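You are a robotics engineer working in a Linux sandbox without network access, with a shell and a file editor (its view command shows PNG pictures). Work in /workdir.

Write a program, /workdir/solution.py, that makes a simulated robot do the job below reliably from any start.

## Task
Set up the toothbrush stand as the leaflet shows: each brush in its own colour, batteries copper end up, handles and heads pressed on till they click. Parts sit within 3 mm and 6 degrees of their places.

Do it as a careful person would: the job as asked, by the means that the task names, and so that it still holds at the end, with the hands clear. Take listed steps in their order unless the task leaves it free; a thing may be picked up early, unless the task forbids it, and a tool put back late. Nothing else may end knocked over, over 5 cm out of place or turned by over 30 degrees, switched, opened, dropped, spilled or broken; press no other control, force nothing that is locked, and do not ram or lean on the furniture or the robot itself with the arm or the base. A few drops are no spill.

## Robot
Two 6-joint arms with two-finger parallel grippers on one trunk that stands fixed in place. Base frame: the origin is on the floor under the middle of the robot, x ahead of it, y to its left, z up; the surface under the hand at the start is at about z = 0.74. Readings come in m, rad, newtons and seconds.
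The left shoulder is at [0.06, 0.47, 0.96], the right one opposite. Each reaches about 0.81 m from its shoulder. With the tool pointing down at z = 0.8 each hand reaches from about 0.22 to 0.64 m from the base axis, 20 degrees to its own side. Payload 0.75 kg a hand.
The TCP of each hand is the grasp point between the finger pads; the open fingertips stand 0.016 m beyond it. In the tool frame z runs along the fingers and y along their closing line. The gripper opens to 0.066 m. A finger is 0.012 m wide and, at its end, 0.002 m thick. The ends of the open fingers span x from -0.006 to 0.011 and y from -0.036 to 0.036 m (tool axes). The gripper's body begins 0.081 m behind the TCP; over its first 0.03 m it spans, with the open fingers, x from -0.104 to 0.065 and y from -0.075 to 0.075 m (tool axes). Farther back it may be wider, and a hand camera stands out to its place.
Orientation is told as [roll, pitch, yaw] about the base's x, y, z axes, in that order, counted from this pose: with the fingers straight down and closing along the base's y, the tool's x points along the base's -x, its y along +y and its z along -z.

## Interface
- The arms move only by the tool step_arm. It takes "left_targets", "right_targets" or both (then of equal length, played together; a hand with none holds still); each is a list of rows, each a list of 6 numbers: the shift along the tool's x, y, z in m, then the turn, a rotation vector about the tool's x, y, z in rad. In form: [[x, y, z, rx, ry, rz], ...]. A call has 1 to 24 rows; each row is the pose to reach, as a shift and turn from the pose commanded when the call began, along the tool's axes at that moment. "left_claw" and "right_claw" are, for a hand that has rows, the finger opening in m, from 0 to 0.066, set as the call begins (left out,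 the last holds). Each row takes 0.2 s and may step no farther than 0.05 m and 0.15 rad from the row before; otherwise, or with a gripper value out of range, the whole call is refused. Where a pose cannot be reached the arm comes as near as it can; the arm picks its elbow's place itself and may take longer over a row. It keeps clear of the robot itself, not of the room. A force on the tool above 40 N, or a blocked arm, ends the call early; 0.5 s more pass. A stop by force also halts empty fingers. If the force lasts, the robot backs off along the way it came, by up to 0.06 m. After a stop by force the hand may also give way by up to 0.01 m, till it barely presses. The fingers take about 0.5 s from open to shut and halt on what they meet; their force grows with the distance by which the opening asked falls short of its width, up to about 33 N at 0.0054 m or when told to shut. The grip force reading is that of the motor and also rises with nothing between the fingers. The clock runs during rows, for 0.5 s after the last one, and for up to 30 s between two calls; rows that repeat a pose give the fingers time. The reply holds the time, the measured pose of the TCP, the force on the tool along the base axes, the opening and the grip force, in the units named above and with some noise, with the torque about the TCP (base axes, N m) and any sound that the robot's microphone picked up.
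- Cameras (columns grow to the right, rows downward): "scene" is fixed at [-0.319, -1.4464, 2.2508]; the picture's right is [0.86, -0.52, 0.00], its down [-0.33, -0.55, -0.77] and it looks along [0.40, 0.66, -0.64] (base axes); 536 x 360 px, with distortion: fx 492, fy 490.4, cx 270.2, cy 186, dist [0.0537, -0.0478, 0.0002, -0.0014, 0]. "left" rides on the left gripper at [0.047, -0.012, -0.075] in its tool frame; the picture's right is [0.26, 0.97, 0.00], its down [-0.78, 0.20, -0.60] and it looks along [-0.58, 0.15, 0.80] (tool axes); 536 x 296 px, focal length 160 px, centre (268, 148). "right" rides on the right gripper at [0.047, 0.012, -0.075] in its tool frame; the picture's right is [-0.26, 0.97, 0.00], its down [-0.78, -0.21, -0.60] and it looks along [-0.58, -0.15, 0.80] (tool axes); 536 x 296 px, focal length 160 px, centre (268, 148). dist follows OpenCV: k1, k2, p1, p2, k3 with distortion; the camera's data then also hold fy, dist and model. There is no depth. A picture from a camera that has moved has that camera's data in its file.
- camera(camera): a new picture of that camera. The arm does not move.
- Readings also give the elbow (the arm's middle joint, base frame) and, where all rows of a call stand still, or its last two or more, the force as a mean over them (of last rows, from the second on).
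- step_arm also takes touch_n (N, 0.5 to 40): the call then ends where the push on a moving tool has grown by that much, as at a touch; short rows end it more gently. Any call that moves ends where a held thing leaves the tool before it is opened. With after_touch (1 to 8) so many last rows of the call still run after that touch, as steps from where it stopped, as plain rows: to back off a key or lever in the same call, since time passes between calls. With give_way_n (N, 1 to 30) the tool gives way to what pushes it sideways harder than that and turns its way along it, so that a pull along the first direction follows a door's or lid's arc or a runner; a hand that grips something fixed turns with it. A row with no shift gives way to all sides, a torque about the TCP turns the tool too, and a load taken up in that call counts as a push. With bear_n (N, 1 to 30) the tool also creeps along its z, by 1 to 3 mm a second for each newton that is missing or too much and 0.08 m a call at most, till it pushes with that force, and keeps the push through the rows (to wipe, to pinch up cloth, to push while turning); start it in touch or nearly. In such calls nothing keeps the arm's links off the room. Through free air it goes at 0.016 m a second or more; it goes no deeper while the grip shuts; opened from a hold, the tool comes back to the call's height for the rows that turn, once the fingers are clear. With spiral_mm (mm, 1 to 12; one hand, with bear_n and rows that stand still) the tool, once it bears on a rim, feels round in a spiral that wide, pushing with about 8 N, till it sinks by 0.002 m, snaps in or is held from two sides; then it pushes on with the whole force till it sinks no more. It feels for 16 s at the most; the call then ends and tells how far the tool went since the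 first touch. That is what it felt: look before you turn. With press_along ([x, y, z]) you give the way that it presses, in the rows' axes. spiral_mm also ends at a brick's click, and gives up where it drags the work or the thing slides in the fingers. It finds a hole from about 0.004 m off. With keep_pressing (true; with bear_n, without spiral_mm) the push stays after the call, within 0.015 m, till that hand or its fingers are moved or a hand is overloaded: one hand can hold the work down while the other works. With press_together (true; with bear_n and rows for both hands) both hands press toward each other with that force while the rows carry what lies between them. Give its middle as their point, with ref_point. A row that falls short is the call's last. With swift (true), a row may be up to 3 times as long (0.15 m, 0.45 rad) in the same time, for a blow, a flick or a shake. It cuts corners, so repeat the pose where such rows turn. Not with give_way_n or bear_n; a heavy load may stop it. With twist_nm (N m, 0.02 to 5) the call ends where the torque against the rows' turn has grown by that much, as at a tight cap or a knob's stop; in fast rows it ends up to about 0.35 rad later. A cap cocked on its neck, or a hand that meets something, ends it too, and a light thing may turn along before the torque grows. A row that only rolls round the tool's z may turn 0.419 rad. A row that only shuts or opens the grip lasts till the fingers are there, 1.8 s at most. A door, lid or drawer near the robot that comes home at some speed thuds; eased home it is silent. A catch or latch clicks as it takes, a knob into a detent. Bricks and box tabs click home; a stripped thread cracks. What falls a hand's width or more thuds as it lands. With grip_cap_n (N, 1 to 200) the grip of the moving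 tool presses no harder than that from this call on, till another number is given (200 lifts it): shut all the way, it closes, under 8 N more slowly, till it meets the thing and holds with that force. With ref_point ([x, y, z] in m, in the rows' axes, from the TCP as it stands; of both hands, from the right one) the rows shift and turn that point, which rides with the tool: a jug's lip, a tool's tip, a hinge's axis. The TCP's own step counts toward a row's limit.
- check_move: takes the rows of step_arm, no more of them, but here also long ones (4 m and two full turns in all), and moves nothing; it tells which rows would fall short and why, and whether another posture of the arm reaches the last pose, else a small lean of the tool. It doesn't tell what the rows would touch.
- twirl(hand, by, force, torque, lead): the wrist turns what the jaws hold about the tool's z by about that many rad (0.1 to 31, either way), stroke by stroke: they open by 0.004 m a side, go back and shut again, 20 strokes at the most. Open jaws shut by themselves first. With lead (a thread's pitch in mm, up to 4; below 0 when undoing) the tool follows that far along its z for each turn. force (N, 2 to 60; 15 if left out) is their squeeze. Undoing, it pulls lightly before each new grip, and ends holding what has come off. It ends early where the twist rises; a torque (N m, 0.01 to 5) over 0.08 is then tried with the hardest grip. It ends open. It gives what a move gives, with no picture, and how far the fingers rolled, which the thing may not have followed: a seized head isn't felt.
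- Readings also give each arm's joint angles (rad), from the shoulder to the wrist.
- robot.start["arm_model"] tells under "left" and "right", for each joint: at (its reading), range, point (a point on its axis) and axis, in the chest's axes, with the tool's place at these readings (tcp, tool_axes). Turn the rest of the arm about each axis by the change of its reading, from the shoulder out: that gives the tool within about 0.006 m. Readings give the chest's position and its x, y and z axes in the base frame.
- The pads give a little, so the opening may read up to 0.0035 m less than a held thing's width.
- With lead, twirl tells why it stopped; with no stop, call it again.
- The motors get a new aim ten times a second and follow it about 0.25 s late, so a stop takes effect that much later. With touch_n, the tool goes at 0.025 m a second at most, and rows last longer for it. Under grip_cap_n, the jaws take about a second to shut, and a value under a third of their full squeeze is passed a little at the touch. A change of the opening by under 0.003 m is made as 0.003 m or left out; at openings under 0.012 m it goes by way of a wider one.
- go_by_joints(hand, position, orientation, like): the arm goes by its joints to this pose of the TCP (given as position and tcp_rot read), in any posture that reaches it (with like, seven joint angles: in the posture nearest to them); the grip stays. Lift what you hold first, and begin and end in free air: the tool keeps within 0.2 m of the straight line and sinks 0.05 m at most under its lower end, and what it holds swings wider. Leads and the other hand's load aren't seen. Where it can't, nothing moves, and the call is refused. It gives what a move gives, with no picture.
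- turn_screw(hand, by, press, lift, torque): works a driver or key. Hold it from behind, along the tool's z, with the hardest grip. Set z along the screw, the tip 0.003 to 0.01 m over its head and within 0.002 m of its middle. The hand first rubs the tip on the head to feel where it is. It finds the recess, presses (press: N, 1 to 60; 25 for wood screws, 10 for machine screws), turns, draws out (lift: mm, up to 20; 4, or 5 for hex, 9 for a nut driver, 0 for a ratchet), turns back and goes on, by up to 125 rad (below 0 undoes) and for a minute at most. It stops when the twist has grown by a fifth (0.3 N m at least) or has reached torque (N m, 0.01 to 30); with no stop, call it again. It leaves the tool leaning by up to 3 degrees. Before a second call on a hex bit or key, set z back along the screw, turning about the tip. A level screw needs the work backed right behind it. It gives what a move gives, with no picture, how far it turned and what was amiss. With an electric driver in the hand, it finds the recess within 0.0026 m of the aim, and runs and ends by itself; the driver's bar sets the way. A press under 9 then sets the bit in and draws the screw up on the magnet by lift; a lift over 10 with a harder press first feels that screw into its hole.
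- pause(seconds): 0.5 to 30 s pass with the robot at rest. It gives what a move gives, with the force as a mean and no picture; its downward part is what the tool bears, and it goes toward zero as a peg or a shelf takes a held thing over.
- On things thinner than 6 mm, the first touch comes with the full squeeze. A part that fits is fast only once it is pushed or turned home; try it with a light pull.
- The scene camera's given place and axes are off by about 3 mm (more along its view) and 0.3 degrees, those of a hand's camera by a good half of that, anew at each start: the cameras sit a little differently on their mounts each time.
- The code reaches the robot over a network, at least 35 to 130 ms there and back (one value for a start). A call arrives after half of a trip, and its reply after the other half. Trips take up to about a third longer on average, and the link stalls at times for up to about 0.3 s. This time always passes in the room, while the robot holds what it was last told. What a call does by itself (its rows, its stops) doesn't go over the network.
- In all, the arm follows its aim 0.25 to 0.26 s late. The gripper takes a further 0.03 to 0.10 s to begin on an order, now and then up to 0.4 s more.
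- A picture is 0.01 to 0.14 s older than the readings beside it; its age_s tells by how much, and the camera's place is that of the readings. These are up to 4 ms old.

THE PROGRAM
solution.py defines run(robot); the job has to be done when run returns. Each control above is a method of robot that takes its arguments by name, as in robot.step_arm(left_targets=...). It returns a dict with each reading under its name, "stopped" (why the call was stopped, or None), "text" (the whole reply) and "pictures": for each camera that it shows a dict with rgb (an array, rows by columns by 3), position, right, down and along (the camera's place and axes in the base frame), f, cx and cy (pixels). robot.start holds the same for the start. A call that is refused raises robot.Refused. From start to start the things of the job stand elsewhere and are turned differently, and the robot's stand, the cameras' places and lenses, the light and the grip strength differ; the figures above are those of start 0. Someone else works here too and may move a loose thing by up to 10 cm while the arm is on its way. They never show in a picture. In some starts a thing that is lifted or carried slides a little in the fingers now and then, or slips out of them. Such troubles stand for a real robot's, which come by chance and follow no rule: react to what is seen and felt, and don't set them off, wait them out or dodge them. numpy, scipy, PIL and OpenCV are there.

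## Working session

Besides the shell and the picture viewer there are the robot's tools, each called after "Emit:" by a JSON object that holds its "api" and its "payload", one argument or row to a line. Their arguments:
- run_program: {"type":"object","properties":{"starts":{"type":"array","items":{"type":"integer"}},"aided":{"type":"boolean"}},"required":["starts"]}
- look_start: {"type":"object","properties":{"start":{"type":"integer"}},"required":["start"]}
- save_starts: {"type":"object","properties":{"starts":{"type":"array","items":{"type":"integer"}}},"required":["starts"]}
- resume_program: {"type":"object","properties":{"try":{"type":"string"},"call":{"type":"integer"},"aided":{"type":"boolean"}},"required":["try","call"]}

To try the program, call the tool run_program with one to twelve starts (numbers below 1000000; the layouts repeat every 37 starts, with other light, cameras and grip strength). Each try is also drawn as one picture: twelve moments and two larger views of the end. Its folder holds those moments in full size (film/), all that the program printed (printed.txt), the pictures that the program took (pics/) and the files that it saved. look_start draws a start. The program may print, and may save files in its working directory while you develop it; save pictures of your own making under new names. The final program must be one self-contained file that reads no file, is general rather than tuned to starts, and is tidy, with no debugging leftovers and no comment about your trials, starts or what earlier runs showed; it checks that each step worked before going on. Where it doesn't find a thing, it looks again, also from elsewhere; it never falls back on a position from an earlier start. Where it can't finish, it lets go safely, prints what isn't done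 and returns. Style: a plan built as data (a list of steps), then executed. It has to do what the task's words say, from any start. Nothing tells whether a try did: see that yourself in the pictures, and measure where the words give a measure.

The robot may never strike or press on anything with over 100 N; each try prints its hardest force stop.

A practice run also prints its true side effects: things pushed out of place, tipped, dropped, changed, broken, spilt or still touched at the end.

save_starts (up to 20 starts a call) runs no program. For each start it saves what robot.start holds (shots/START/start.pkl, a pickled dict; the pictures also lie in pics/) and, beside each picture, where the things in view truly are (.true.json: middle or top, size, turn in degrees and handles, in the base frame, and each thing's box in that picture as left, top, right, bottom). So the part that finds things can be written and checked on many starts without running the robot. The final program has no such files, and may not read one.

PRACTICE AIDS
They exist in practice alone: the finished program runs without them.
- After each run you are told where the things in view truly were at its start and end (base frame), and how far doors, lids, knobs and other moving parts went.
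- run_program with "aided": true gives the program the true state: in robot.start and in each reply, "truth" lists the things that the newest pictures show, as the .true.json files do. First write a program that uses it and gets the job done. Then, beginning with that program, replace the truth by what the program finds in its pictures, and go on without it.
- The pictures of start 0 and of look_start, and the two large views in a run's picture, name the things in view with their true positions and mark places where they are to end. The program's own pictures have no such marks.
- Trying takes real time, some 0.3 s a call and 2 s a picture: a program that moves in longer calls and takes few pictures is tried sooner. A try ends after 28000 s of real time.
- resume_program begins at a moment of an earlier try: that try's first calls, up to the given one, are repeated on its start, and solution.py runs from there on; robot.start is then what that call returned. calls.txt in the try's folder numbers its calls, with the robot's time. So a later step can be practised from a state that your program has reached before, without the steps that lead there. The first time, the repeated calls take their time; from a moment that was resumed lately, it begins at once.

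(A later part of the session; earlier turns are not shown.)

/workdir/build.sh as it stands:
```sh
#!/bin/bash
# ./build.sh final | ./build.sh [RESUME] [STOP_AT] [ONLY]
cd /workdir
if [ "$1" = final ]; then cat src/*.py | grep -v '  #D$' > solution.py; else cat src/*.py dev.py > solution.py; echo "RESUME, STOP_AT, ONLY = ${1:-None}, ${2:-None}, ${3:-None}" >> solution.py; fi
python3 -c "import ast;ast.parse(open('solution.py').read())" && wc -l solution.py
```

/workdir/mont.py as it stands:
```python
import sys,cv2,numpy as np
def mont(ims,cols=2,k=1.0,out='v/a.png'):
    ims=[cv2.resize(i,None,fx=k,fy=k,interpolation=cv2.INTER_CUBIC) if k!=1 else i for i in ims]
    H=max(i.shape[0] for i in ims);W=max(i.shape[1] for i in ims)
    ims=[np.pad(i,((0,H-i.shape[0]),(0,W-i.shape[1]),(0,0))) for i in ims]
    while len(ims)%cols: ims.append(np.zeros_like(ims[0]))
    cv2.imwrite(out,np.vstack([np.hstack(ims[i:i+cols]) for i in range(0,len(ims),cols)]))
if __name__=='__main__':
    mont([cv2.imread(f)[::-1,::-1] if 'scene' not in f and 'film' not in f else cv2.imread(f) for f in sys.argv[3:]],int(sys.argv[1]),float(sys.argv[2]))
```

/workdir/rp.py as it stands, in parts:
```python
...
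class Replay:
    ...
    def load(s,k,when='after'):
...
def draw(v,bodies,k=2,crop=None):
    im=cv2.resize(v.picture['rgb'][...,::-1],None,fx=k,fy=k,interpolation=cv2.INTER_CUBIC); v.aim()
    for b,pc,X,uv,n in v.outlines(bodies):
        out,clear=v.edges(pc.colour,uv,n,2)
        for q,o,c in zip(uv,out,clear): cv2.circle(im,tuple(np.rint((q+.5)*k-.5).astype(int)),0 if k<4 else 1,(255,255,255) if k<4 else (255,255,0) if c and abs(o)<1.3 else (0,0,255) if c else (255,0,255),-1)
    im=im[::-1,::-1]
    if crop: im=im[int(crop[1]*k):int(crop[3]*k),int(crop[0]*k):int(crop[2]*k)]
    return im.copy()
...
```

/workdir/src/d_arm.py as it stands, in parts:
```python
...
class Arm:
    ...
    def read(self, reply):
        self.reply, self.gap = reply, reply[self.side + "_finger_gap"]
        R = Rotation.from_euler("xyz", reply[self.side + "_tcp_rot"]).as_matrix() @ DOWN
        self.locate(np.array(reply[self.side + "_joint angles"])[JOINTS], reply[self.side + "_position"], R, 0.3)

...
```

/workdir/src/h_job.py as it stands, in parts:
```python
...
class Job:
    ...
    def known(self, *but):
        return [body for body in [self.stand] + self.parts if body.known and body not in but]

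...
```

View /workdir/v/a.png

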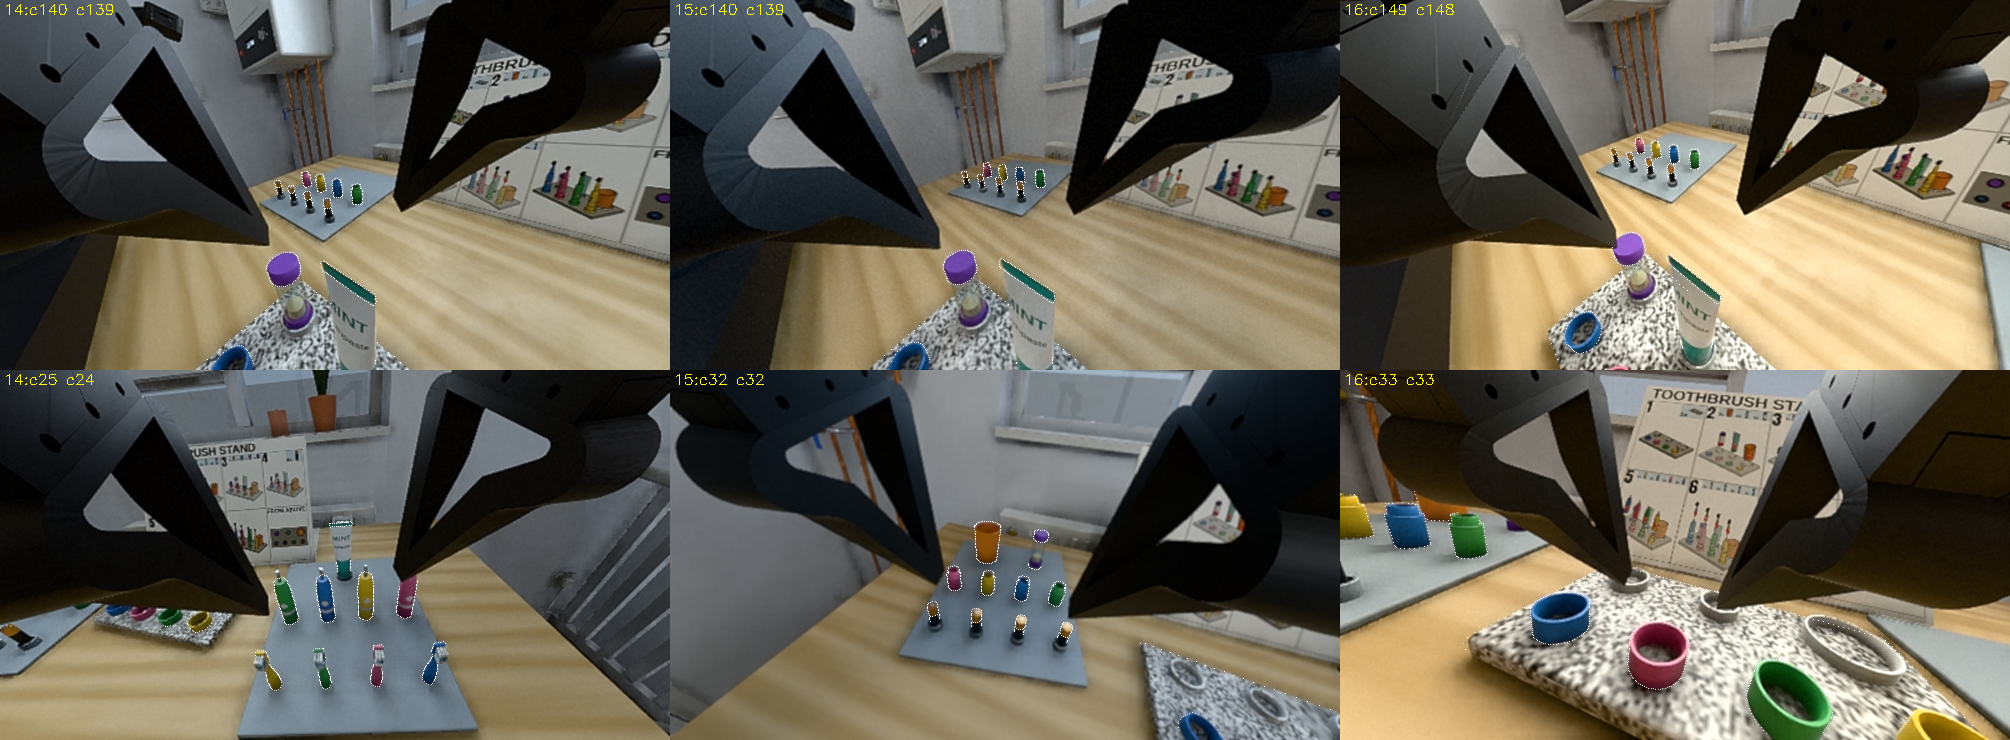

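```bash
cd /workdir; cat > j.py <<'E'
"summary of runs: j.py RUN"
import pickle,glob,sys,numpy as np,re,collections
Z=dict(timer=798.5,tube=818.5,beaker=796.5,cup=777.5,battery=785,handle=842,head=913)
def local(lists):
    out={}; stray=[]
    for n,T in enumerate(lists):
        S=[t for t in T if 'stand' in t['name']]
        if not S: continue
        S=S[0]; a=np.radians(S['yaw']+90); R=np.array([[np.cos(a),np.sin(a)],[-np.sin(a),np.cos(a)]])
        for t in T:
            k=t['name'].split()[-1]
            if k not in Z: continue
            p=R@(np.array(t['centre'][:2])-S['centre'][:2])*1e3
            G={'timer':[(32,90)],'tube':[(32,5)],'beaker':[(30,-88)]}.get(k,[(-38-2*(k=='head'),y) for y in (97.5,32.5,-32.5,-97.5)])
            d,i=min((np.hypot(*(p-g)),i) for i,g in enumerate(G)); dz=t['centre'][2]*1e3-Z[k]
            if d>20:
                if n==0 and t['tilt']>5: stray.append('%s LYING %s'%(k,t['centre']))
                continue
            dy=(t['yaw']-S['yaw']+180)%360-180 if k in('tube','handle','head') else 0
            out.setdefault((k,i),(d,dy,dz,t['tilt'],n))
    bad=['%s%d:%.1f/%+d/z%+.0f/t%d(age%d)'%(*k,*v) for k,v in out.items() if v[0]>2.4 or abs(v[1])>3 or abs(v[2])>1.6 or v[3]>2]
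    return '%d/19 max %.1fmm yaw'%(len(out),max([v[0] for v in out.values()]+[0]))+' '+','.join('%+d'%out[k][1] for k in sorted(out) if k[0] in('tube','handle','head'))+' '+' '.join(bad+stray)
for d in sorted(glob.glob('/workdir/runs/%s*'%sys.argv[1])):
    try: L=pickle.load(open(d+'/log.pkl','rb'))
    except Exception as e: print(d,e); continue
    N=L['notes']; print(d.split('/')[-1],*L.get('step'),N[-1].split()[0],'| NOT DONE' if 'Not done' in open(d+'/printed.txt').read() else '|',local([L['end']]+[c[2].get('truth',[]) for c in L['calls'][::-1]]) if 'end' in L else '')
    pk=[];cur=None
    for n in N:
        w=n.split()+['','']
        if w[1]=='==': cur=[w[3][:3] if w[2]=='fit' else w[2],0]; pk.append(cur)
        if w[1] in('hover','stroke'): cur[1]+=1
    print('   tries',' '.join('%s%d'%tuple(x) for x in pk if x[1]>1),'| slips',' '.join('%s,%s@%s'%(*n.split()[-2:],n.split()[0]) for n in dict((tuple(n.split()[-2:]),n) for n in N[::-1] if n.split()[1:2]==['slip'] and np.hypot(*map(float,n.split()[-2:]))>1.9).values())[:200],
      '| fronts',' '.join('%.2f,%d@%s'%(*map(float,n.split()[-2:]),n.split()[0]) for n in N if n.split()[1:2]==['front'] and (abs(float(n.split()[-1]))>4.5 or float(n.split()[-2])<.5))[:200])
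    for n in N:
        if re.search('STOP|TEXT|HEARD (?!snap)|TROUBLE|Error',n): print('   ',n[:120])
E
python3 j.py 020 | grep start; ./build.sh
```

```text
020_start1 park left 590 | 17/19 max 1.2mm yaw -1,-1,-1,+0,-1,-1,+1 
020_start10 park left 566 | 15/19 max 2.0mm yaw +0,-1,+1,+0,+1 
020_start11 park left 553 | 15/19 max 1.4mm yaw +2,+0,+1,+1,+1 
020_start12 park left 560 | 15/19 max 1.5mm yaw +1,+1,+0,+1,-3 
020_start3 park left 562 | 15/19 max 1.7mm yaw -1,-2,+28,-2,-1 head0:1.7/+28/z+0/t0(age0)
020_start4 fit battery blue 381 | NOT DONE 11/19 max 1.6mm yaw -1 
020_start6 park left 583 | 15/19 max 1.2mm yaw +0,-2,+0,-1,+1 
020_start7 park left 602 | 15/19 max 1.4mm yaw +2,+0,+30,+0,+1 head0:1.2/+30/z+0/t0(age0)
1535 solution.py
```

Emit:
{"api": "run_program", "payload": {
  "starts": [14,15,16,17,18,19,21,22,23,24,25,26],
  "aided": true
}}

```text
start 14: the program ran to its end; ended at 555 s after 316 calls; force stops 0; side effects: none; picture: runs/022_start14/film.png
truly, at the start (base frame, m): toothbrush stand middle [0.587, 0.053, 0.755], turned -104.0 degrees; sand timer middle [0.708, 0.31, 0.79], turned -87.0 degrees; mint toothpaste tube middle [0.64, -0.28, 0.81], turned -90.0 degrees; rinsing beaker middle [0.703, 0.424, 0.788], turned -87.0 degrees; battery cup middle [0.597, 0.333, 0.769], turned -87.0 degrees; toothbrush battery middle [0.501, 0.456, 0.773], turned -87.0 degrees; battery cup middle [0.591, 0.46, 0.769], turned -87.0 degrees; toothbrush battery middle [0.504, 0.393, 0.773], turned -87.0 degrees; battery cup middle [0.6, 0.269, 0.769], turned -87.0 degrees; toothbrush battery middle [0.507, 0.329, 0.773], turned -87.0 degrees; battery cup middle [0.594, 0.397, 0.769], turned -87.0 degrees; toothbrush battery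 middle [0.51, 0.265, 0.773], turned -87.0 degrees; brush handle middle [0.535, -0.248, 0.8], turned -90.0 degrees; brush head middle [0.428, -0.376, 0.785], turned -90.0 degrees; brush handle middle [0.535, -0.376, 0.8], turned -90.0 degrees; brush head middle [0.428, -0.312, 0.785], turned -90.0 degrees
truly, at the end (base frame, m): toothbrush stand middle [0.326, 0.042, 0.755], turned -85.0 degrees; sand timer middle [0.351, 0.133, 0.798], turned -68.0 degrees; mint toothpaste tube middle [0.358, 0.049, 0.818], turned -86.0 degrees; rinsing beaker middle [0.363, -0.044, 0.796], turned -113.0 degrees; battery cup middle [0.28, 0.136, 0.777], turned -69.0 degrees; toothbrush battery middle [0.501, 0.456, 0.773], turned -87.0 degrees; battery cup middle [0.286, 0.071, 0.777], turned -114.0 degrees; toothbrush battery middle [0.504, 0.393, 0.773], turned -87.0 degrees; battery cup middle [0.29, 0.006, 0.777], turned -80.0 degrees; toothbrush battery middle [0.507, 0.329, 0.773], turned -87.0 degrees; battery cup middle [0.296, -0.059, 0.777], turned -114.0 degrees; toothbrush battery middle [0.296, -0.059, 0.785], turned -172.0 degrees; brush handle middle [0.535, -0.248, 0.8], turned -90.0 degrees; brush head middle [0.428, -0.376, 0.785], turned -90.0 degrees; brush handle middle [0.535, -0.376, 0.8], turned -90.0 degrees; brush head middle [0.428, -0.312, 0.785], turned -90.0 degrees
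Trouble in fit cup green - the green cup is not where it was
Trouble in fit battery yellow - the battery is not in its place
Trouble in fit battery yellow - the battery is not to be seen
Trouble in fit battery yellow - the battery is not to be seen
Trouble in fit battery yellow - the battery is not to be seen
Not done: fit battery yellow; fit battery green; fit battery pink; fit battery blue; drag right; fit handle blue; fit handle pink; fit handle green; fit handle yellow; fit head blue; fit head pink; fit head green; fit head yellow; park right; park left

start 15: the program ran to its end; ended at 972 s after 602 calls; force stops 0; side effects: none; picture: runs/022_start15/film.png
truly, at the start (base frame, m): toothbrush stand middle [0.549, 0.032, 0.755], turned -96.0 degrees; sand timer middle [0.775, 0.352, 0.79], turned -81.0 degrees; mint toothpaste tube middle [0.64, -0.28, 0.81], turned -90.0 degrees; rinsing beaker middle [0.756, 0.465, 0.788], turned -81.0 degrees; battery cup middle [0.662, 0.362, 0.769], turned -81.0 degrees; toothbrush battery middle [0.552, 0.474, 0.773], turned -81.0 degrees; battery cup middle [0.641, 0.488, 0.769], turned -81.0 degrees; toothbrush battery middle [0.563, 0.41, 0.773], turned -81.0 degrees; battery cup middle [0.672, 0.299, 0.769], turned -81.0 degrees; toothbrush battery middle [0.573, 0.347, 0.773], turned -81.0 degrees; battery cup middle [0.651, 0.425, 0.769], turned -81.0 degrees; toothbrush battery middle [0.583, 0.284, 0.773], turned -81.0 degrees; brush handle middle [0.535, -0.248, 0.8], turned -90.0 degrees; brush head middle [0.428, -0.376, 0.785], turned -90.0 degrees; brush handle middle [0.535, -0.376, 0.8], turned -90.0 degrees; brush head middle [0.428, -0.312, 0.785], turned -90.0 degrees
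truly, at the end (base frame, m): toothbrush stand middle [0.313, -0.018, 0.755], turned -73.0 degrees; sand timer middle [0.318, 0.078, 0.798], turned -35.0 degrees; mint toothpaste tube middle [0.342, -0.003, 0.818], turned -73.0 degrees; rinsing beaker middle [0.367, -0.093, 0.796], turned -89.0 degrees; battery cup middle [0.249, 0.065, 0.777], turned -50.0 degrees; toothbrush battery middle [0.249, 0.066, 0.785], turned -126.0 degrees; battery cup middle [0.268, 0.003, 0.777], turned -74.0 degrees; battery cup middle [0.286, -0.059, 0.777], turned -96.0 degrees; battery cup middle [0.304, -0.122, 0.777], turned -86.0 degrees; brush handle middle [0.249, 0.065, 0.842], turned -72.0 degrees; brush head middle [0.247, 0.065, 0.913], turned -74.0 degrees; brush handle middle [0.268, 0.003, 0.842], turned -75.0 degrees; brush head middle [0.266, 0.002, 0.913], turned -73.0 degrees; brush handle middle [0.286, -0.059, 0.842], turned -74.0 degrees; brush head middle [0.284, -0.06, 0.913], turned -74.0 degrees; brush handle middle [0.304, -0.122, 0.842], turned -72.0 degrees

start 16: the program ran to its end; ended at 548 s after 320 calls; force stops 0; side effects: none; picture: runs/022_start16/film.png
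truly, at the start (base frame, m): toothbrush stand middle [0.585, 0.02, 0.755], turned -96.0 degrees; sand timer middle [0.729, 0.338, 0.79], turned -81.0 degrees; mint toothpaste tube middle [0.64, -0.28, 0.81], turned -90.0 degrees; rinsing beaker middle [0.712, 0.451, 0.788], turned -81.0 degrees; battery cup middle [0.616, 0.349, 0.769], turned -81.0 degrees; toothbrush battery middle [0.508, 0.462, 0.773], turned -81.0 degrees; battery cup middle [0.597, 0.475, 0.769], turned -81.0 degrees; toothbrush battery middle [0.518, 0.399, 0.773], turned -81.0 degrees; battery cup middle [0.626, 0.285, 0.769], turned -81.0 degrees; toothbrush battery middle [0.527, 0.335, 0.773], turned -81.0 degrees; battery cup middle [0.607, 0.412, 0.769], turned -81.0 degrees; toothbrush battery middle [0.537, 0.272, 0.773], turned -81.0 degrees; brush handle middle [0.535, -0.248, 0.8], turned -90.0 degrees; brush head middle [0.428, -0.376, 0.785], turned -90.0 degrees; brush handle middle [0.535, -0.376, 0.8], turned -90.0 degrees; brush head middle [0.428, -0.312, 0.785], turned -90.0 degrees
truly, at the end (base frame, m): toothbrush stand middle [0.322, 0.037, 0.755], turned -85.0 degrees; sand timer middle [0.346, 0.13, 0.798], turned -60.0 degrees; mint toothpaste tube middle [0.354, 0.045, 0.818], turned -85.0 degrees; rinsing beaker middle [0.36, -0.047, 0.796], turned -104.0 degrees; battery cup middle [0.275, 0.131, 0.777], turned -71.0 degrees; toothbrush battery middle [0.508, 0.462, 0.773], turned -81.0 degrees; battery cup middle [0.282, 0.067, 0.777], turned -105.0 degrees; toothbrush battery middle [0.518, 0.399, 0.773], turned -81.0 degrees; battery cup middle [0.288, 0.002, 0.777], turned -86.0 degrees; toothbrush battery middle [0.527, 0.335, 0.773], turned -81.0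 degrees; battery cup middle [0.293, -0.064, 0.777], turned -130.0 degrees; toothbrush battery middle [0.294, -0.064, 0.785], turned -105.0 degrees; brush handle middle [0.535, -0.248, 0.8], turned -90.0 degrees; brush head middle [0.428, -0.376, 0.785], turned -90.0 degrees; brush handle middle [0.535, -0.376, 0.8], turned -90.0 degrees; brush head middle [0.428, -0.312, 0.785], turned -90.0 degrees
Trouble in fit cup yellow - the yellow cup is not where it was
Trouble in fit battery yellow - the battery is not in its place
Trouble in fit battery yellow - the battery is not to be seen
Trouble in fit battery yellow - the battery is not to be seen
Trouble in fit battery yellow - the battery is not to be seen
Not done: fit battery yellow; fit battery green; fit battery pink; fit battery blue; drag right; fit handle blue; fit handle pink; fit handle green; fit handle yellow; fit head blue; fit head pink; fit head green; fit head yellow; park right; park left

start 17: the program ran to its end; ended at 522 s after 308 calls; force stops 0; side effects: none; picture: runs/022_start17/film.png
truly, at the start (base frame, m): toothbrush stand middle [0.538, 0.05, 0.755], turned -73.0 degrees; sand timer middle [0.723, 0.359, 0.79], turned -80.0 degrees; mint toothpaste tube middle [0.64, -0.28, 0.81], turned -90.0 degrees; rinsing beaker middle [0.703, 0.472, 0.788], turned -80.0 degrees; battery cup middle [0.61, 0.367, 0.769], turned -80.0 degrees; toothbrush battery middle [0.499, 0.477, 0.773], turned -80.0 degrees; battery cup middle [0.588, 0.493, 0.769], turned -80.0 degrees; toothbrush battery middle [0.51, 0.414, 0.773], turned -80.0 degrees; battery cup middle [0.621, 0.304, 0.769], turned -80.0 degrees; toothbrush battery middle [0.522, 0.351, 0.773], turned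 -80.0 degrees; battery cup middle [0.599, 0.43, 0.769], turned -80.0 degrees; toothbrush battery middle [0.533, 0.288, 0.773], turned -80.0 degrees; brush handle middle [0.535, -0.248, 0.8], turned -90.0 degrees; brush head middle [0.428, -0.376, 0.785], turned -90.0 degrees; brush handle middle [0.535, -0.376, 0.8], turned -90.0 degrees; brush head middle [0.428, -0.312, 0.785], turned -90.0 degrees
truly, at the end (base frame, m): toothbrush stand middle [0.324, 0.044, 0.755], turned -85.0 degrees; sand timer middle [0.346, 0.136, 0.798], turned -74.0 degrees; mint toothpaste tube middle [0.355, 0.051, 0.818], turned -84.0 degrees; rinsing beaker middle [0.362, -0.041, 0.796], turned -89.0 degrees; battery cup middle [0.276, 0.138, 0.777], turned -59.0 degrees; toothbrush battery middle [0.499, 0.478, 0.773], turned -80.0 degrees; battery cup middle [0.283, 0.073, 0.777], turned -104.0 degrees; toothbrush battery middle [0.51, 0.414, 0.773], turned -80.0 degrees; battery cup middle [0.289, 0.008, 0.777], turned -89.0 degrees; toothbrush battery middle [0.521, 0.351, 0.773], turned -80.0 degrees; battery cup middle [0.295, -0.056, 0.777], turned -117.0 degrees; toothbrush battery middle [0.295, -0.056, 0.785], turned -87.0 degrees; brush handle middle [0.535, -0.248, 0.8], turned -90.0 degrees; brush head middle [0.428, -0.376, 0.785], turned -90.0 degrees; brush handle middle [0.535, -0.376, 0.8], turned -90.0 degrees; brush head middle [0.428, -0.312, 0.785], turned -90.0 degrees
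Trouble in fit battery yellow - the battery is not in its place
Trouble in fit battery yellow - the battery is not to be seen
Trouble in fit battery yellow - the battery is not to be seen
Trouble in fit battery yellow - the battery is not to be seen
Not done: fit battery yellow; fit battery green; fit battery pink; fit battery blue; drag right; fit handle blue; fit handle pink; fit handle green; fit handle yellow; fit head blue; fit head pink; fit head green; fit head yellow; park right; park left

start 18: the program ran to its end; ended at 516 s after 287 calls; force stops 0; side effects: none; picture: runs/022_start18/film.png
truly, at the start (base frame, m): toothbrush stand middle [0.55, 0.041, 0.755], turned -104.0 degrees; sand timer middle [0.726, 0.333, 0.79], turned -84.0 degrees; mint toothpaste tube middle [0.64, -0.28, 0.81], turned -90.0 degrees; rinsing beaker middle [0.714, 0.448, 0.788], turned -84.0 degrees; battery cup middle [0.613, 0.35, 0.769], turned -84.0 degrees; toothbrush battery middle [0.511, 0.469, 0.773], turned -84.0 degrees; battery cup middle [0.601, 0.478, 0.769], turned -84.0 degrees; toothbrush battery middle [0.518, 0.405, 0.773], turned -84.0 degrees; battery cup middle [0.62, 0.287, 0.769], turned -84.0 degrees; toothbrush battery middle [0.524, 0.342, 0.773], turned -84.0 degrees; battery cup middle [0.607, 0.414, 0.769], turned -84.0 degrees; toothbrush battery middle [0.53, 0.278, 0.773], turned -84.0 degrees; brush handle middle [0.535, -0.248, 0.8], turned -90.0 degrees; brush head middle [0.428, -0.376, 0.785], turned -90.0 degrees; brush head middle [0.428, -0.312, 0.785], turned -90.0 degrees; brush handle middle [0.535, -0.184, 0.8], turned -90.0 degrees
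truly, at the end (base frame, m): toothbrush stand middle [0.332, 0.038, 0.755], turned -88.0 degrees; sand timer middle [0.361, 0.129, 0.798], turned -54.0 degrees; mint toothpaste tube middle [0.364, 0.045, 0.818], turned -89.0 degrees; rinsing beaker middle [0.366, -0.049, 0.796], turned -114.0 degrees; battery cup middle [0.291, 0.135, 0.777], turned -68.0 degrees; toothbrush battery middle [0.511, 0.469, 0.773], turned -84.0 degrees; toothbrush battery middle [0.518, 0.405, 0.773], turned -84.0 degrees; battery cup middle [0.295, 0.005, 0.777], turned -97.0 degrees; toothbrush battery middle [0.524, 0.342, 0.773], turned -84.0 degrees; battery cup middle [0.297, -0.06, 0.777], turned -115.0 degrees; toothbrush battery middle [0.297, -0.059, 0.785], turned -99.0 degrees; brush handle middle [0.535, -0.248, 0.8], turned -90.0 degrees; brush head middle [0.428, -0.376, 0.785], turned -90.0 degrees; brush handle middle [0.535, -0.376, 0.8], turned -90.0 degrees; brush head middle [0.428, -0.312, 0.785], turned -90.0 degrees; brush handle middle [0.535, -0.184, 0.8], turned -90.0 degrees
Trouble in fit battery yellow - the battery is not in its place
Trouble in fit battery yellow - the battery is not to be seen
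Trouble in fit battery yellow - the battery is not to be seen
Trouble in fit battery yellow - the battery is not to be seen
Not done: fit battery yellow; fit battery green; fit battery pink; fit battery blue; drag right; fit handle blue; fit handle pink; fit handle green; fit handle yellow; fit head blue; fit head pink; fit head green; fit head yellow; park right; park left

start 19: the program ran to its end; ended at 530 s after 312 calls; force stops 0; side effects: none; picture: runs/022_start19/film.png
truly, at the start (base frame, m): toothbrush stand middle [0.601, 0.03, 0.755], turned -88.0 degrees; sand timer middle [0.709, 0.347, 0.79], turned -87.0 degrees; mint toothpaste tube middle [0.64, -0.28, 0.81], turned -90.0 degrees; rinsing beaker middle [0.703, 0.461, 0.788], turned -87.0 degrees; battery cup middle [0.598, 0.369, 0.769], turned -87.0 degrees; toothbrush battery middle [0.501, 0.492, 0.773], turned -87.0 degrees; battery cup middle [0.591, 0.497, 0.769], turned -87.0 degrees; toothbrush battery middle [0.505, 0.428, 0.773], turned -87.0 degrees; battery cup middle [0.601, 0.305, 0.769], turned -87.0 degrees; toothbrush battery middle [0.508, 0.364, 0.773], turned -87.0 degrees; battery cup middle [0.595, 0.433, 0.769], turned -87.0 degrees; toothbrush battery middle [0.511, 0.3, 0.773], turned -87.0 degrees; brush handle middle [0.535, -0.248, 0.8], turned -90.0 degrees; brush head middle [0.428, -0.376, 0.785], turned -90.0 degrees; brush handle middle [0.535, -0.376, 0.8], turned -90.0 degrees; brush head middle [0.428, -0.312, 0.785], turned -90.0 degrees
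truly, at the end (base frame, m): toothbrush stand middle [0.327, 0.043, 0.755], turned -87.0 degrees; sand timer middle [0.354, 0.134, 0.798], turned -70.0 degrees; mint toothpaste tube middle [0.359, 0.049, 0.818], turned -87.0 degrees; rinsing beaker middle [0.361, -0.043, 0.796], turned -115.0 degrees; battery cup middle [0.284, 0.139, 0.777], turned -70.0 degrees; toothbrush battery middle [0.5, 0.491, 0.773], turned -87.0 degrees; battery cup middle [0.287, 0.073, 0.777], turned -114.0 degrees; toothbrush battery middle [0.504, 0.427, 0.773], turned -87.0 degrees; battery cup middle [0.29, 0.009, 0.777], turned -99.0 degrees; toothbrush battery middle [0.507, 0.363, 0.773], turned -87.0 degrees; battery cup middle [0.294, -0.056, 0.777], turned -130.0 degrees; toothbrush battery middle [0.293, -0.056, 0.785], turned -104.0 degrees; brush handle middle [0.535, -0.248, 0.8], turned -90.0 degrees; brush head middle [0.428, -0.376, 0.785], turned -90.0 degrees; brush handle middle [0.535, -0.376, 0.8], turned -90.0 degrees; brush head middle [0.428, -0.312, 0.785], turned -90.0 degrees
Trouble in fit battery yellow - the battery is not in its place
Trouble in fit battery yellow - the battery is not to be seen
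Trouble in fit battery yellow - the battery is not to be seen
Trouble in fit battery yellow - the battery is not to be seen
Not done: fit battery yellow; fit battery green; fit battery pink; fit battery blue; drag right; fit handle blue; fit handle pink; fit handle green; fit handle yellow; fit head blue; fit head pink; fit head green; fit head yellow; park right; park left

start 21: the program ran to its end; ended at 895 s after 563 calls; force stops 0; side effects: none; picture: runs/022_start21/film.png
truly, at the start (base frame, m): toothbrush stand middle [0.584, 0.054, 0.755], turned -95.0 degrees; sand timer middle [0.752, 0.339, 0.79], turned -87.0 degrees; mint toothpaste tube middle [0.63, -0.277, 0.81], turned -93.0 degrees; rinsing beaker middle [0.745, 0.454, 0.788], turned -87.0 degrees; battery cup middle [0.64, 0.361, 0.769], turned -87.0 degrees; toothbrush battery middle [0.543, 0.483, 0.773], turned -87.0 degrees; battery cup middle [0.633, 0.488, 0.769], turned -87.0 degrees; toothbrush battery middle [0.547, 0.419, 0.773], turned -87.0 degrees; battery cup middle [0.644, 0.297, 0.769], turned -87.0 degrees; toothbrush battery middle [0.551, 0.356, 0.773], turned -87.0 degrees; battery cup middle [0.637, 0.424, 0.769], turned -87.0 degrees; toothbrush battery middle [0.554, 0.292, 0.773], turned -87.0 degrees; brush handle middle [0.527, -0.238, 0.8], turned -93.0 degrees; brush head middle [0.413, -0.36, 0.785], turned -93.0 degrees; brush handle middle [0.519, -0.366, 0.8], turned -93.0 degrees; brush head middle [0.417, -0.296, 0.785], turned -93.0 degrees
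truly, at the end (base frame, m): toothbrush stand middle [0.323, 0.002, 0.755], turned -75.0 degrees; sand timer middle [0.329, 0.097, 0.798], turned -42.0 degrees; mint toothpaste tube middle [0.352, 0.015, 0.818], turned -75.0 degrees; rinsing beaker middle [0.374, -0.076, 0.796], turned -87.0 degrees; battery cup middle [0.26, 0.085, 0.777], turned -58.0 degrees; toothbrush battery middle [0.26, 0.085, 0.785], turned -102.0 degrees; battery cup middle [0.278, 0.022, 0.777], turned -81.0 degrees; toothbrush battery middle [0.278, 0.023, 0.785], turned -129.0 degrees; battery cup middle [0.294, -0.04, 0.777], turned -84.0 degrees; toothbrush battery middle [0.294, -0.04, 0.785], turned -118.0 degrees; battery cup middle [0.312, -0.103, 0.777], turned -105.0 degrees; toothbrush battery middle [0.312, -0.103, 0.785], turned -86.0 degrees; brush handle middle [0.26, 0.085, 0.842], turned -75.0 degrees; brush head middle [0.258, 0.085, 0.913], turned -74.0 degrees; brush handle middle [0.278, 0.022, 0.842], turned -78.0 degrees; brush head middle [0.276, 0.022, 0.913], turned -74.0 degrees
Trouble in drag left - the stand is not where it was

start 22: the program ran to its end; ended at 895 s after 567 calls; force stops 0; side effects: none; picture: runs/022_start22/film.png
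truly, at the start (base frame, m): toothbrush stand middle [0.534, 0.068, 0.755], turned -94.0 degrees; sand timer middle [0.759, 0.366, 0.79], turned -80.0 degrees; mint toothpaste tube middle [0.64, -0.28, 0.81], turned -90.0 degrees; rinsing beaker middle [0.739, 0.479, 0.788], turned -80.0 degrees; battery cup middle [0.646, 0.374, 0.769], turned -80.0 degrees; toothbrush battery middle [0.535, 0.483, 0.773], turned -80.0 degrees; battery cup middle [0.623, 0.499, 0.769], turned -80.0 degrees; toothbrush battery middle [0.546, 0.42, 0.773], turned -80.0 degrees; battery cup middle [0.658, 0.311, 0.769], turned -80.0 degrees; toothbrush battery middle [0.558, 0.357, 0.773], turned -80.0 degrees; battery cup middle [0.635, 0.436, 0.769], turned -80.0 degrees; toothbrush battery middle [0.569, 0.294, 0.773], turned -80.0 degrees; brush handle middle [0.535, -0.248, 0.8], turned -90.0 degrees; brush head middle [0.428, -0.376, 0.785], turned -90.0 degrees; brush handle middle [0.535, -0.376, 0.8], turned -90.0 degrees; brush head middle [0.428, -0.312, 0.785], turned -90.0 degrees
truly, at the end (base frame, m): toothbrush stand middle [0.313, -0.014, 0.755], turned -73.0 degrees; sand timer middle [0.318, 0.081, 0.798], turned -33.0 degrees; mint toothpaste tube middle [0.342, 0.001, 0.818], turned -71.0 degrees; rinsing beaker middle [0.367, -0.089, 0.796], turned -76.0 degrees; battery cup middle [0.249, 0.068, 0.777], turned -64.0 degrees; toothbrush battery middle [0.25, 0.068, 0.785], turned -112.0 degrees; battery cup middle [0.267, 0.007, 0.777], turned -93.0 degrees; toothbrush battery middle [0.267, 0.007, 0.785], turned -124.0 degrees; battery cup middle [0.286, -0.056, 0.777], turned -73.0 degrees; battery cup middle [0.304, -0.119, 0.777], turned -102.0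 degrees; brush handle middle [0.249, 0.068, 0.842], turned -72.0 degrees; brush head middle [0.247, 0.068, 0.913], turned -73.0 degrees; brush handle middle [0.267, 0.007, 0.842], turned -72.0 degrees; brush head middle [0.265, 0.006, 0.913], turned -73.0 degrees; brush handle middle [0.286, -0.056, 0.842], turned -73.0 degrees; brush head middle [0.284, -0.056, 0.913], turned -73.0 degrees

start 23: the program ran to its end; ended at 883 s after 568 calls; force stops 0; side effects: none; picture: runs/022_start23/film.png
truly, at the start (base frame, m): toothbrush stand middle [0.567, 0.042, 0.755], turned -75.0 degrees; sand timer middle [0.708, 0.341, 0.79], turned -89.0 degrees; mint toothpaste tube middle [0.64, -0.28, 0.81], turned -90.0 degrees; rinsing beaker middle [0.705, 0.456, 0.788], turned -89.0 degrees; battery cup middle [0.597, 0.367, 0.769], turned -89.0 degrees; toothbrush battery middle [0.504, 0.492, 0.773], turned -89.0 degrees; battery cup middle [0.594, 0.495, 0.769], turned -89.0 degrees; toothbrush battery middle [0.506, 0.428, 0.773], turned -89.0 degrees; battery cup middle [0.599, 0.303, 0.769], turned -89.0 degrees; toothbrush battery middle [0.507, 0.365, 0.773], turned -89.0 degrees; battery cup middle [0.596, 0.431, 0.769], turned -89.0 degrees; toothbrush battery middle [0.509, 0.301, 0.773], turned -89.0 degrees; brush handle middle [0.535, -0.248, 0.8], turned -90.0 degrees; brush head middle [0.428, -0.376, 0.785], turned -90.0 degrees; brush handle middle [0.535, -0.376, 0.8], turned -90.0 degrees; brush head middle [0.428, -0.312, 0.785], turned -90.0 degrees
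truly, at the end (base frame, m): toothbrush stand middle [0.326, -0.013, 0.755], turned -75.0 degrees; sand timer middle [0.334, 0.082, 0.798], turned -59.0 degrees; mint toothpaste tube middle [0.356, 0.0, 0.818], turned -74.0 degrees; rinsing beaker middle [0.378, -0.09, 0.796], turned -103.0 degrees; battery cup middle [0.264, 0.071, 0.777], turned -58.0 degrees; toothbrush battery middle [0.265, 0.072, 0.785], turned -130.0 degrees; battery cup middle [0.281, 0.008, 0.777], turned -107.0 degrees; toothbrush battery middle [0.281, 0.008, 0.785], turned -103.0 degrees; battery cup middle [0.299, -0.055, 0.777], turned -84.0 degrees; toothbrush battery middle [0.298, -0.055, 0.785], turned -114.0 degrees; battery cup middle [0.315, -0.117, 0.777], turned -30.0 degrees; toothbrush battery middle [0.315, -0.117, 0.785], turned -93.0 degrees; brush handle middle [0.264, 0.071, 0.842], turned -73.0 degrees; brush head middle [0.263, 0.071, 0.913], turned -73.0 degrees; brush handle middle [0.315, -0.117, 0.842], turned -75.0 degrees; brush board middle [0.539, -0.279, 0.752], turned -90.0 degrees

start 24: the program ran to its end; ended at 534 s after 306 calls; force stops 0; side effects: none; picture: runs/022_start24/film.png
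truly, at the start (base frame, m): toothbrush stand middle [0.554, 0.043, 0.755], turned -73.0 degrees; sand timer middle [0.734, 0.336, 0.79], turned -93.0 degrees; mint toothpaste tube middle [0.626, -0.281, 0.81], turned -92.0 degrees; rinsing beaker middle [0.741, 0.451, 0.788], turned -93.0 degrees; battery cup middle [0.626, 0.37, 0.769], turned -93.0 degrees; toothbrush battery middle [0.544, 0.503, 0.773], turned -93.0 degrees; battery cup middle [0.634, 0.498, 0.769], turned -93.0 degrees; toothbrush battery middle [0.54, 0.44, 0.773], turned -93.0 degrees; battery cup middle [0.622, 0.306, 0.769], turned -93.0 degrees; toothbrush battery middle [0.536, 0.376, 0.773], turned -93.0 degrees; battery cup middle [0.63, 0.434, 0.769], turned -93.0 degrees; toothbrush battery middle [0.533, 0.312, 0.773], turned -93.0 degrees; brush handle middle [0.523, -0.245, 0.8], turned -92.0 degrees; brush head middle [0.411, -0.369, 0.785], turned -92.0 degrees; brush handle middle [0.518, -0.373, 0.8], turned -92.0 degrees; brush head middle [0.413, -0.305, 0.785], turned -92.0 degrees
truly, at the end (base frame, m): toothbrush stand middle [0.312, 0.042, 0.755], turned -80.0 degrees; sand timer middle [0.328, 0.136, 0.798], turned -69.0 degrees; mint toothpaste tube middle [0.343, 0.053, 0.818], turned -79.0 degrees; rinsing beaker middle [0.358, -0.038, 0.796], turned -113.0 degrees; battery cup middle [0.257, 0.132, 0.777], turned -67.0 degrees; toothbrush battery middle [0.544, 0.503, 0.773], turned -93.0 degrees; battery cup middle [0.269, 0.068, 0.777], turned -107.0 degrees; toothbrush battery middle [0.54, 0.44, 0.773], turned -93.0 degrees; battery cup middle [0.28, 0.004, 0.777], turned -82.0 degrees; toothbrush battery middle [0.536, 0.376, 0.773], turned -93.0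 degrees; battery cup middle [0.293, -0.06, 0.777], turned -98.0 degrees; toothbrush battery middle [0.292, -0.06, 0.785], turned -164.0 degrees; brush handle middle [0.523, -0.245, 0.8], turned -92.0 degrees; brush head middle [0.411, -0.369, 0.785], turned -92.0 degrees; brush handle middle [0.518, -0.373, 0.8], turned -92.0 degrees; brush head middle [0.413, -0.305, 0.785], turned -92.0 degrees
Trouble in fit battery yellow - the battery is not in its place
Trouble in fit battery yellow - the battery is not to be seen
Trouble in fit battery yellow - the battery is not to be seen
Trouble in fit battery yellow - the battery is not to be seen
Not done: fit battery yellow; fit battery green; fit battery pink; fit battery blue; drag right; fit handle blue; fit handle pink; fit handle green; fit handle yellow; fit head blue; fit head pink; fit head green; fit head yellow; park right; park left

start 25: the program ran to its end; ended at 910 s after 584 calls; force stops 0; side effects: none; picture: runs/022_start25/film.png
truly, at the start (base frame, m): toothbrush stand middle [0.573, 0.066, 0.755], turned -84.0 degrees; sand timer middle [0.712, 0.369, 0.79], turned -81.0 degrees; mint toothpaste tube middle [0.633, -0.253, 0.81], turned -89.0 degrees; rinsing beaker middle [0.694, 0.482, 0.788], turned -81.0 degrees; battery cup middle [0.599, 0.379, 0.769], turned -81.0 degrees; toothbrush battery middle [0.49, 0.49, 0.773], turned -81.0 degrees; toothbrush battery middle [0.5, 0.427, 0.773], turned -81.0 degrees; battery cup middle [0.61, 0.316, 0.769], turned -81.0 degrees; toothbrush battery middle [0.51, 0.364, 0.773], turned -81.0 degrees; battery cup middle [0.589, 0.442, 0.769], turned -81.0 degrees; toothbrush battery middle [0.521, 0.301, 0.773],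 turned -81.0 degrees; brush handle middle [0.528, -0.222, 0.8], turned -89.0 degrees; brush head middle [0.423, -0.352, 0.785], turned -89.0 degrees; brush handle middle [0.53, -0.35, 0.8], turned -89.0 degrees; brush head middle [0.422, -0.288, 0.785], turned -89.0 degrees; brush handle middle [0.527, -0.158, 0.8], turned -89.0 degrees
truly, at the end (base frame, m): toothbrush stand middle [0.319, 0.017, 0.755], turned -74.0 degrees; sand timer middle [0.325, 0.112, 0.798], turned -50.0 degrees; mint toothpaste tube middle [0.348, 0.031, 0.818], turned -73.0 degrees; rinsing beaker middle [0.372, -0.058, 0.796], turned -154.0 degrees; battery cup middle [0.255, 0.1, 0.777], turned -49.0 degrees; toothbrush battery middle [0.255, 0.1, 0.785], turned -110.0 degrees; battery cup middle [0.274, 0.038, 0.777], turned -109.0 degrees; toothbrush battery middle [0.273, 0.039, 0.785], turned -115.0 degrees; battery cup middle [0.291, -0.024, 0.777], turned -77.0 degrees; toothbrush battery middle [0.291, -0.024, 0.785], turned -112.0 degrees; battery cup middle [0.309, -0.087, 0.777], turned -108.0 degrees; toothbrush battery middle [0.309, -0.086, 0.785], turned -79.0 degrees; brush handle middle [0.255, 0.1, 0.842], turned -73.0 degrees; brush head middle [0.254, 0.1, 0.913], turned -76.0 degrees; brush handle middle [0.274, 0.038, 0.842], turned -81.0 degrees; brush head middle [0.272, 0.038, 0.913], turned -74.0 degrees
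Trouble in fit tube None - the tube stands askew

start 26: the program ran to its end; ended at 544 s after 316 calls; force stops 0; side effects: none; picture: runs/022_start26/film.png
truly, at the start (base frame, m): toothbrush stand middle [0.578, 0.016, 0.755], turned -94.0 degrees; sand timer middle [0.717, 0.323, 0.79], turned -85.0 degrees; mint toothpaste tube middle [0.64, -0.28, 0.81], turned -90.0 degrees; rinsing beaker middle [0.706, 0.438, 0.788], turned -85.0 degrees; battery cup middle [0.605, 0.341, 0.769], turned -85.0 degrees; toothbrush battery middle [0.503, 0.46, 0.773], turned -85.0 degrees; battery cup middle [0.593, 0.468, 0.769], turned -85.0 degrees; toothbrush battery middle [0.509, 0.396, 0.773], turned -85.0 degrees; battery cup middle [0.611, 0.277, 0.769], turned -85.0 degrees; toothbrush battery middle [0.516, 0.332, 0.773], turned -85.0 degrees; battery cup middle [0.599, 0.404, 0.769], turned -85.0 degrees; toothbrush battery middle [0.522, 0.268, 0.773], turned -85.0 degrees; brush handle middle [0.535, -0.248, 0.8], turned -90.0 degrees; brush head middle [0.428, -0.376, 0.785], turned -90.0 degrees; brush handle middle [0.535, -0.376, 0.8], turned -90.0 degrees; brush head middle [0.428, -0.312, 0.785], turned -90.0 degrees
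truly, at the end (base frame, m): toothbrush stand middle [0.311, 0.04, 0.755], turned -80.0 degrees; sand timer middle [0.328, 0.135, 0.798], turned -65.0 degrees; mint toothpaste tube middle [0.343, 0.051, 0.818], turned -80.0 degrees; rinsing beaker middle [0.356, -0.041, 0.796], turned -104.0 degrees; battery cup middle [0.258, 0.131, 0.777], turned -65.0 degrees; toothbrush battery middle [0.503, 0.46, 0.773], turned -85.0 degrees; battery cup middle [0.268, 0.067, 0.777], turned -106.0 degrees; toothbrush battery middle [0.509, 0.396, 0.773], turned -85.0 degrees; battery cup middle [0.279, 0.002, 0.777], turned -89.0 degrees; toothbrush battery middle [0.515, 0.332, 0.773], turned -85.0 degrees; battery cup middle [0.29, -0.062, 0.777], turned -122.0 degrees; toothbrush battery middle [0.29, -0.061, 0.785], turned -88.0 degrees; brush handle middle [0.535, -0.248, 0.8], turned -90.0 degrees; brush head middle [0.428, -0.376, 0.785], turned -90.0 degrees; brush handle middle [0.535, -0.376, 0.8], turned -90.0 degrees; brush head middle [0.428, -0.312, 0.785], turned -90.0 degrees
Trouble in fit cup blue - the blue cup is not where it was
Trouble in fit battery yellow - the battery is not in its place
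Trouble in fit battery yellow - the battery is not to be seen
Trouble in fit battery yellow - the battery is not to be seen
Trouble in fit battery yellow - the battery is not to be seen
Not done: fit battery yellow; fit battery green; fit battery pink; fit battery blue; drag right; fit handle blue; fit handle pink; fit handle green; fit handle yellow; fit head blue; fit head pink; fit head green; fit head yellow; park right; park left
```

```bash
cd /workdir; python3 j.py 022 | grep -v "not to be seen"; for s in 14 17 18 15; do sed -n '/== fit battery yellow/,/TROUBLE\|placed/p' runs/022_start$s/notes.txt | grep -E "grip|expect|push" | tr '\n' '|'; echo; done; python3 - <<'E'
from rp import *
ims=[]
for s in (14,17,18):
    R=Replay('022_start%d'%s); c=[int(n.split()[0]) for n in R.L['notes'] if 'not in its place' in n][0]
    k=[i for i,sn in enumerate(R.L['snaps']) if sn['call']<=c][-1]
    for kk in (k-1,k):
        v=R.load(kk); ims.append(draw(v,R.job.known(),2,(150,100,386,296)))
mont(ims,6,.7)
E
```

```text
022_start14 fit battery yellow 315 | NOT DONE 8/19 max 1.7mm yaw -1 
   tries drag3 tub3 | slips  | fronts 
    172 TROUBLE the green cup is not where it was
    278 TROUBLE the battery is not in its place
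022_start15 park left 601 | 18/19 max 2.2mm yaw +1,-2,-1,+1,-1,+0,-1,+0 
   tries drag4 tub6 han2 | slips 0.0,5@496 -0.5,4@494 4.0,0@192 -0.5,3@158 5.0,-1@93 5.5,0@89 | fronts 
022_start16 fit battery yellow 319 | NOT DONE 8/19 max 1.5mm yaw +0 
   tries drag4 | slips 3.5,0@177 4.0,0@173 | fronts 
    156 TROUBLE the yellow cup is not where it was
    282 TROUBLE the battery is not in its place
022_start17 fit battery yellow 307 | NOT DONE 8/19 max 2.1mm yaw +1 
   tries drag3 | slips  | fronts 
    270 TROUBLE the battery is not in its place
022_start18 fit battery yellow 286 | NOT DONE 8/19 max 1.8mm yaw -1 
   tries drag2 | slips  | fronts 
    249 TROUBLE the battery is not in its place
022_start19 fit battery yellow 311 | NOT DONE 8/19 max 1.2mm yaw +0 
   tries drag3 | slips  | fronts 
    274 TROUBLE the battery is not in its place
022_start21 park left 562 | 15/19 max 1.7mm yaw +0,-3,+1,+1,+0 
   tries drag4 drag2 han2 han2 | slips  | fronts 0.63,5@402 0.49,0@482 0.49,0@486
    35 TROUBLE the stand is not where it was
022_start22 park left 566 | 17/19 max 1.9mm yaw +1,+1,+0,+0,+0,+0,+2 
   tries drag4 tub3 | slips 2.0,0@342 0.0,-2@137 | fronts 
022_start23 park left 567 | 15/19 max 1.5mm yaw +2,+0,+2,+1,+1 
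   tries drag4 han2 | slips 2.0,0@290 3.5,0@168 | fronts 0.49,2@480
    50 STOP stopped in row 18 (left hand): the held thing left the tool; the commanded pose is now the measured one
022_start24 fit battery yellow 305 | NOT DONE 8/19 max 1.9mm yaw +1 
   tries drag3 tub3 | slips 4.5,0@100 4.0,-1@96 | fronts 
    268 TROUBLE the battery is not in its place
022_start25 park left 583 | 15/19 max 1.3mm yaw +1,-7,-2,+0,+1 handle1:0.5/-7/z+0/t0(age0)
   tries drag4 tub2 | slips 2.5,-1@340 0.0,-2@135 | fronts 0.63,-5@422 0.37,0@498 0.42,-1@501 0.39,-1@505
    151 TROUBLE the tube stands askew
022_start26 fit battery yellow 315 | NOT DONE 8/19 max 2.1mm yaw +0 
   tries drag3 | slips  | fronts 
    222 TROUBLE the blue cup is not where it was
    278 TROUBLE the battery is not in its place
252 grip battery [0.3, 15.0, -75.0, 15.0]|254 expect battery 0.953 0.773|272 push 1 [1.0, -1.9, 9.0] [0.5, -2.0, 7.8] |276 expect battery 0.219 0.781|278 expect battery 0.253 0.748|
245 grip battery [0.3, -60.0, -75.0, 15.0]|248 expect battery 0.653 0.857|264 push 1 [1.3, -0.8, 6.7] [0.8, -2.5, 3.4] |268 expect battery 0.22 0.79|270 expect battery 0.039 0.772|
223 grip battery [0.4, -60.0, -75.0, 15.0]|226 expect battery 0.719 0.793|243 push 1 [0.0, 1.1, 7.1] [-4.5, 7.8, 3.4] |247 expect battery 0.2 0.775|249 expect battery 0.059 0.692|
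279 grip battery [0.5, -15.0, -75.0, 15.0]|282 expect battery 0.959 0.784|299 push 1 [1.4, -0.2, 5.8] [-7.7, 15.5, 0.7] |303 expect battery 0.446 0.783|
```

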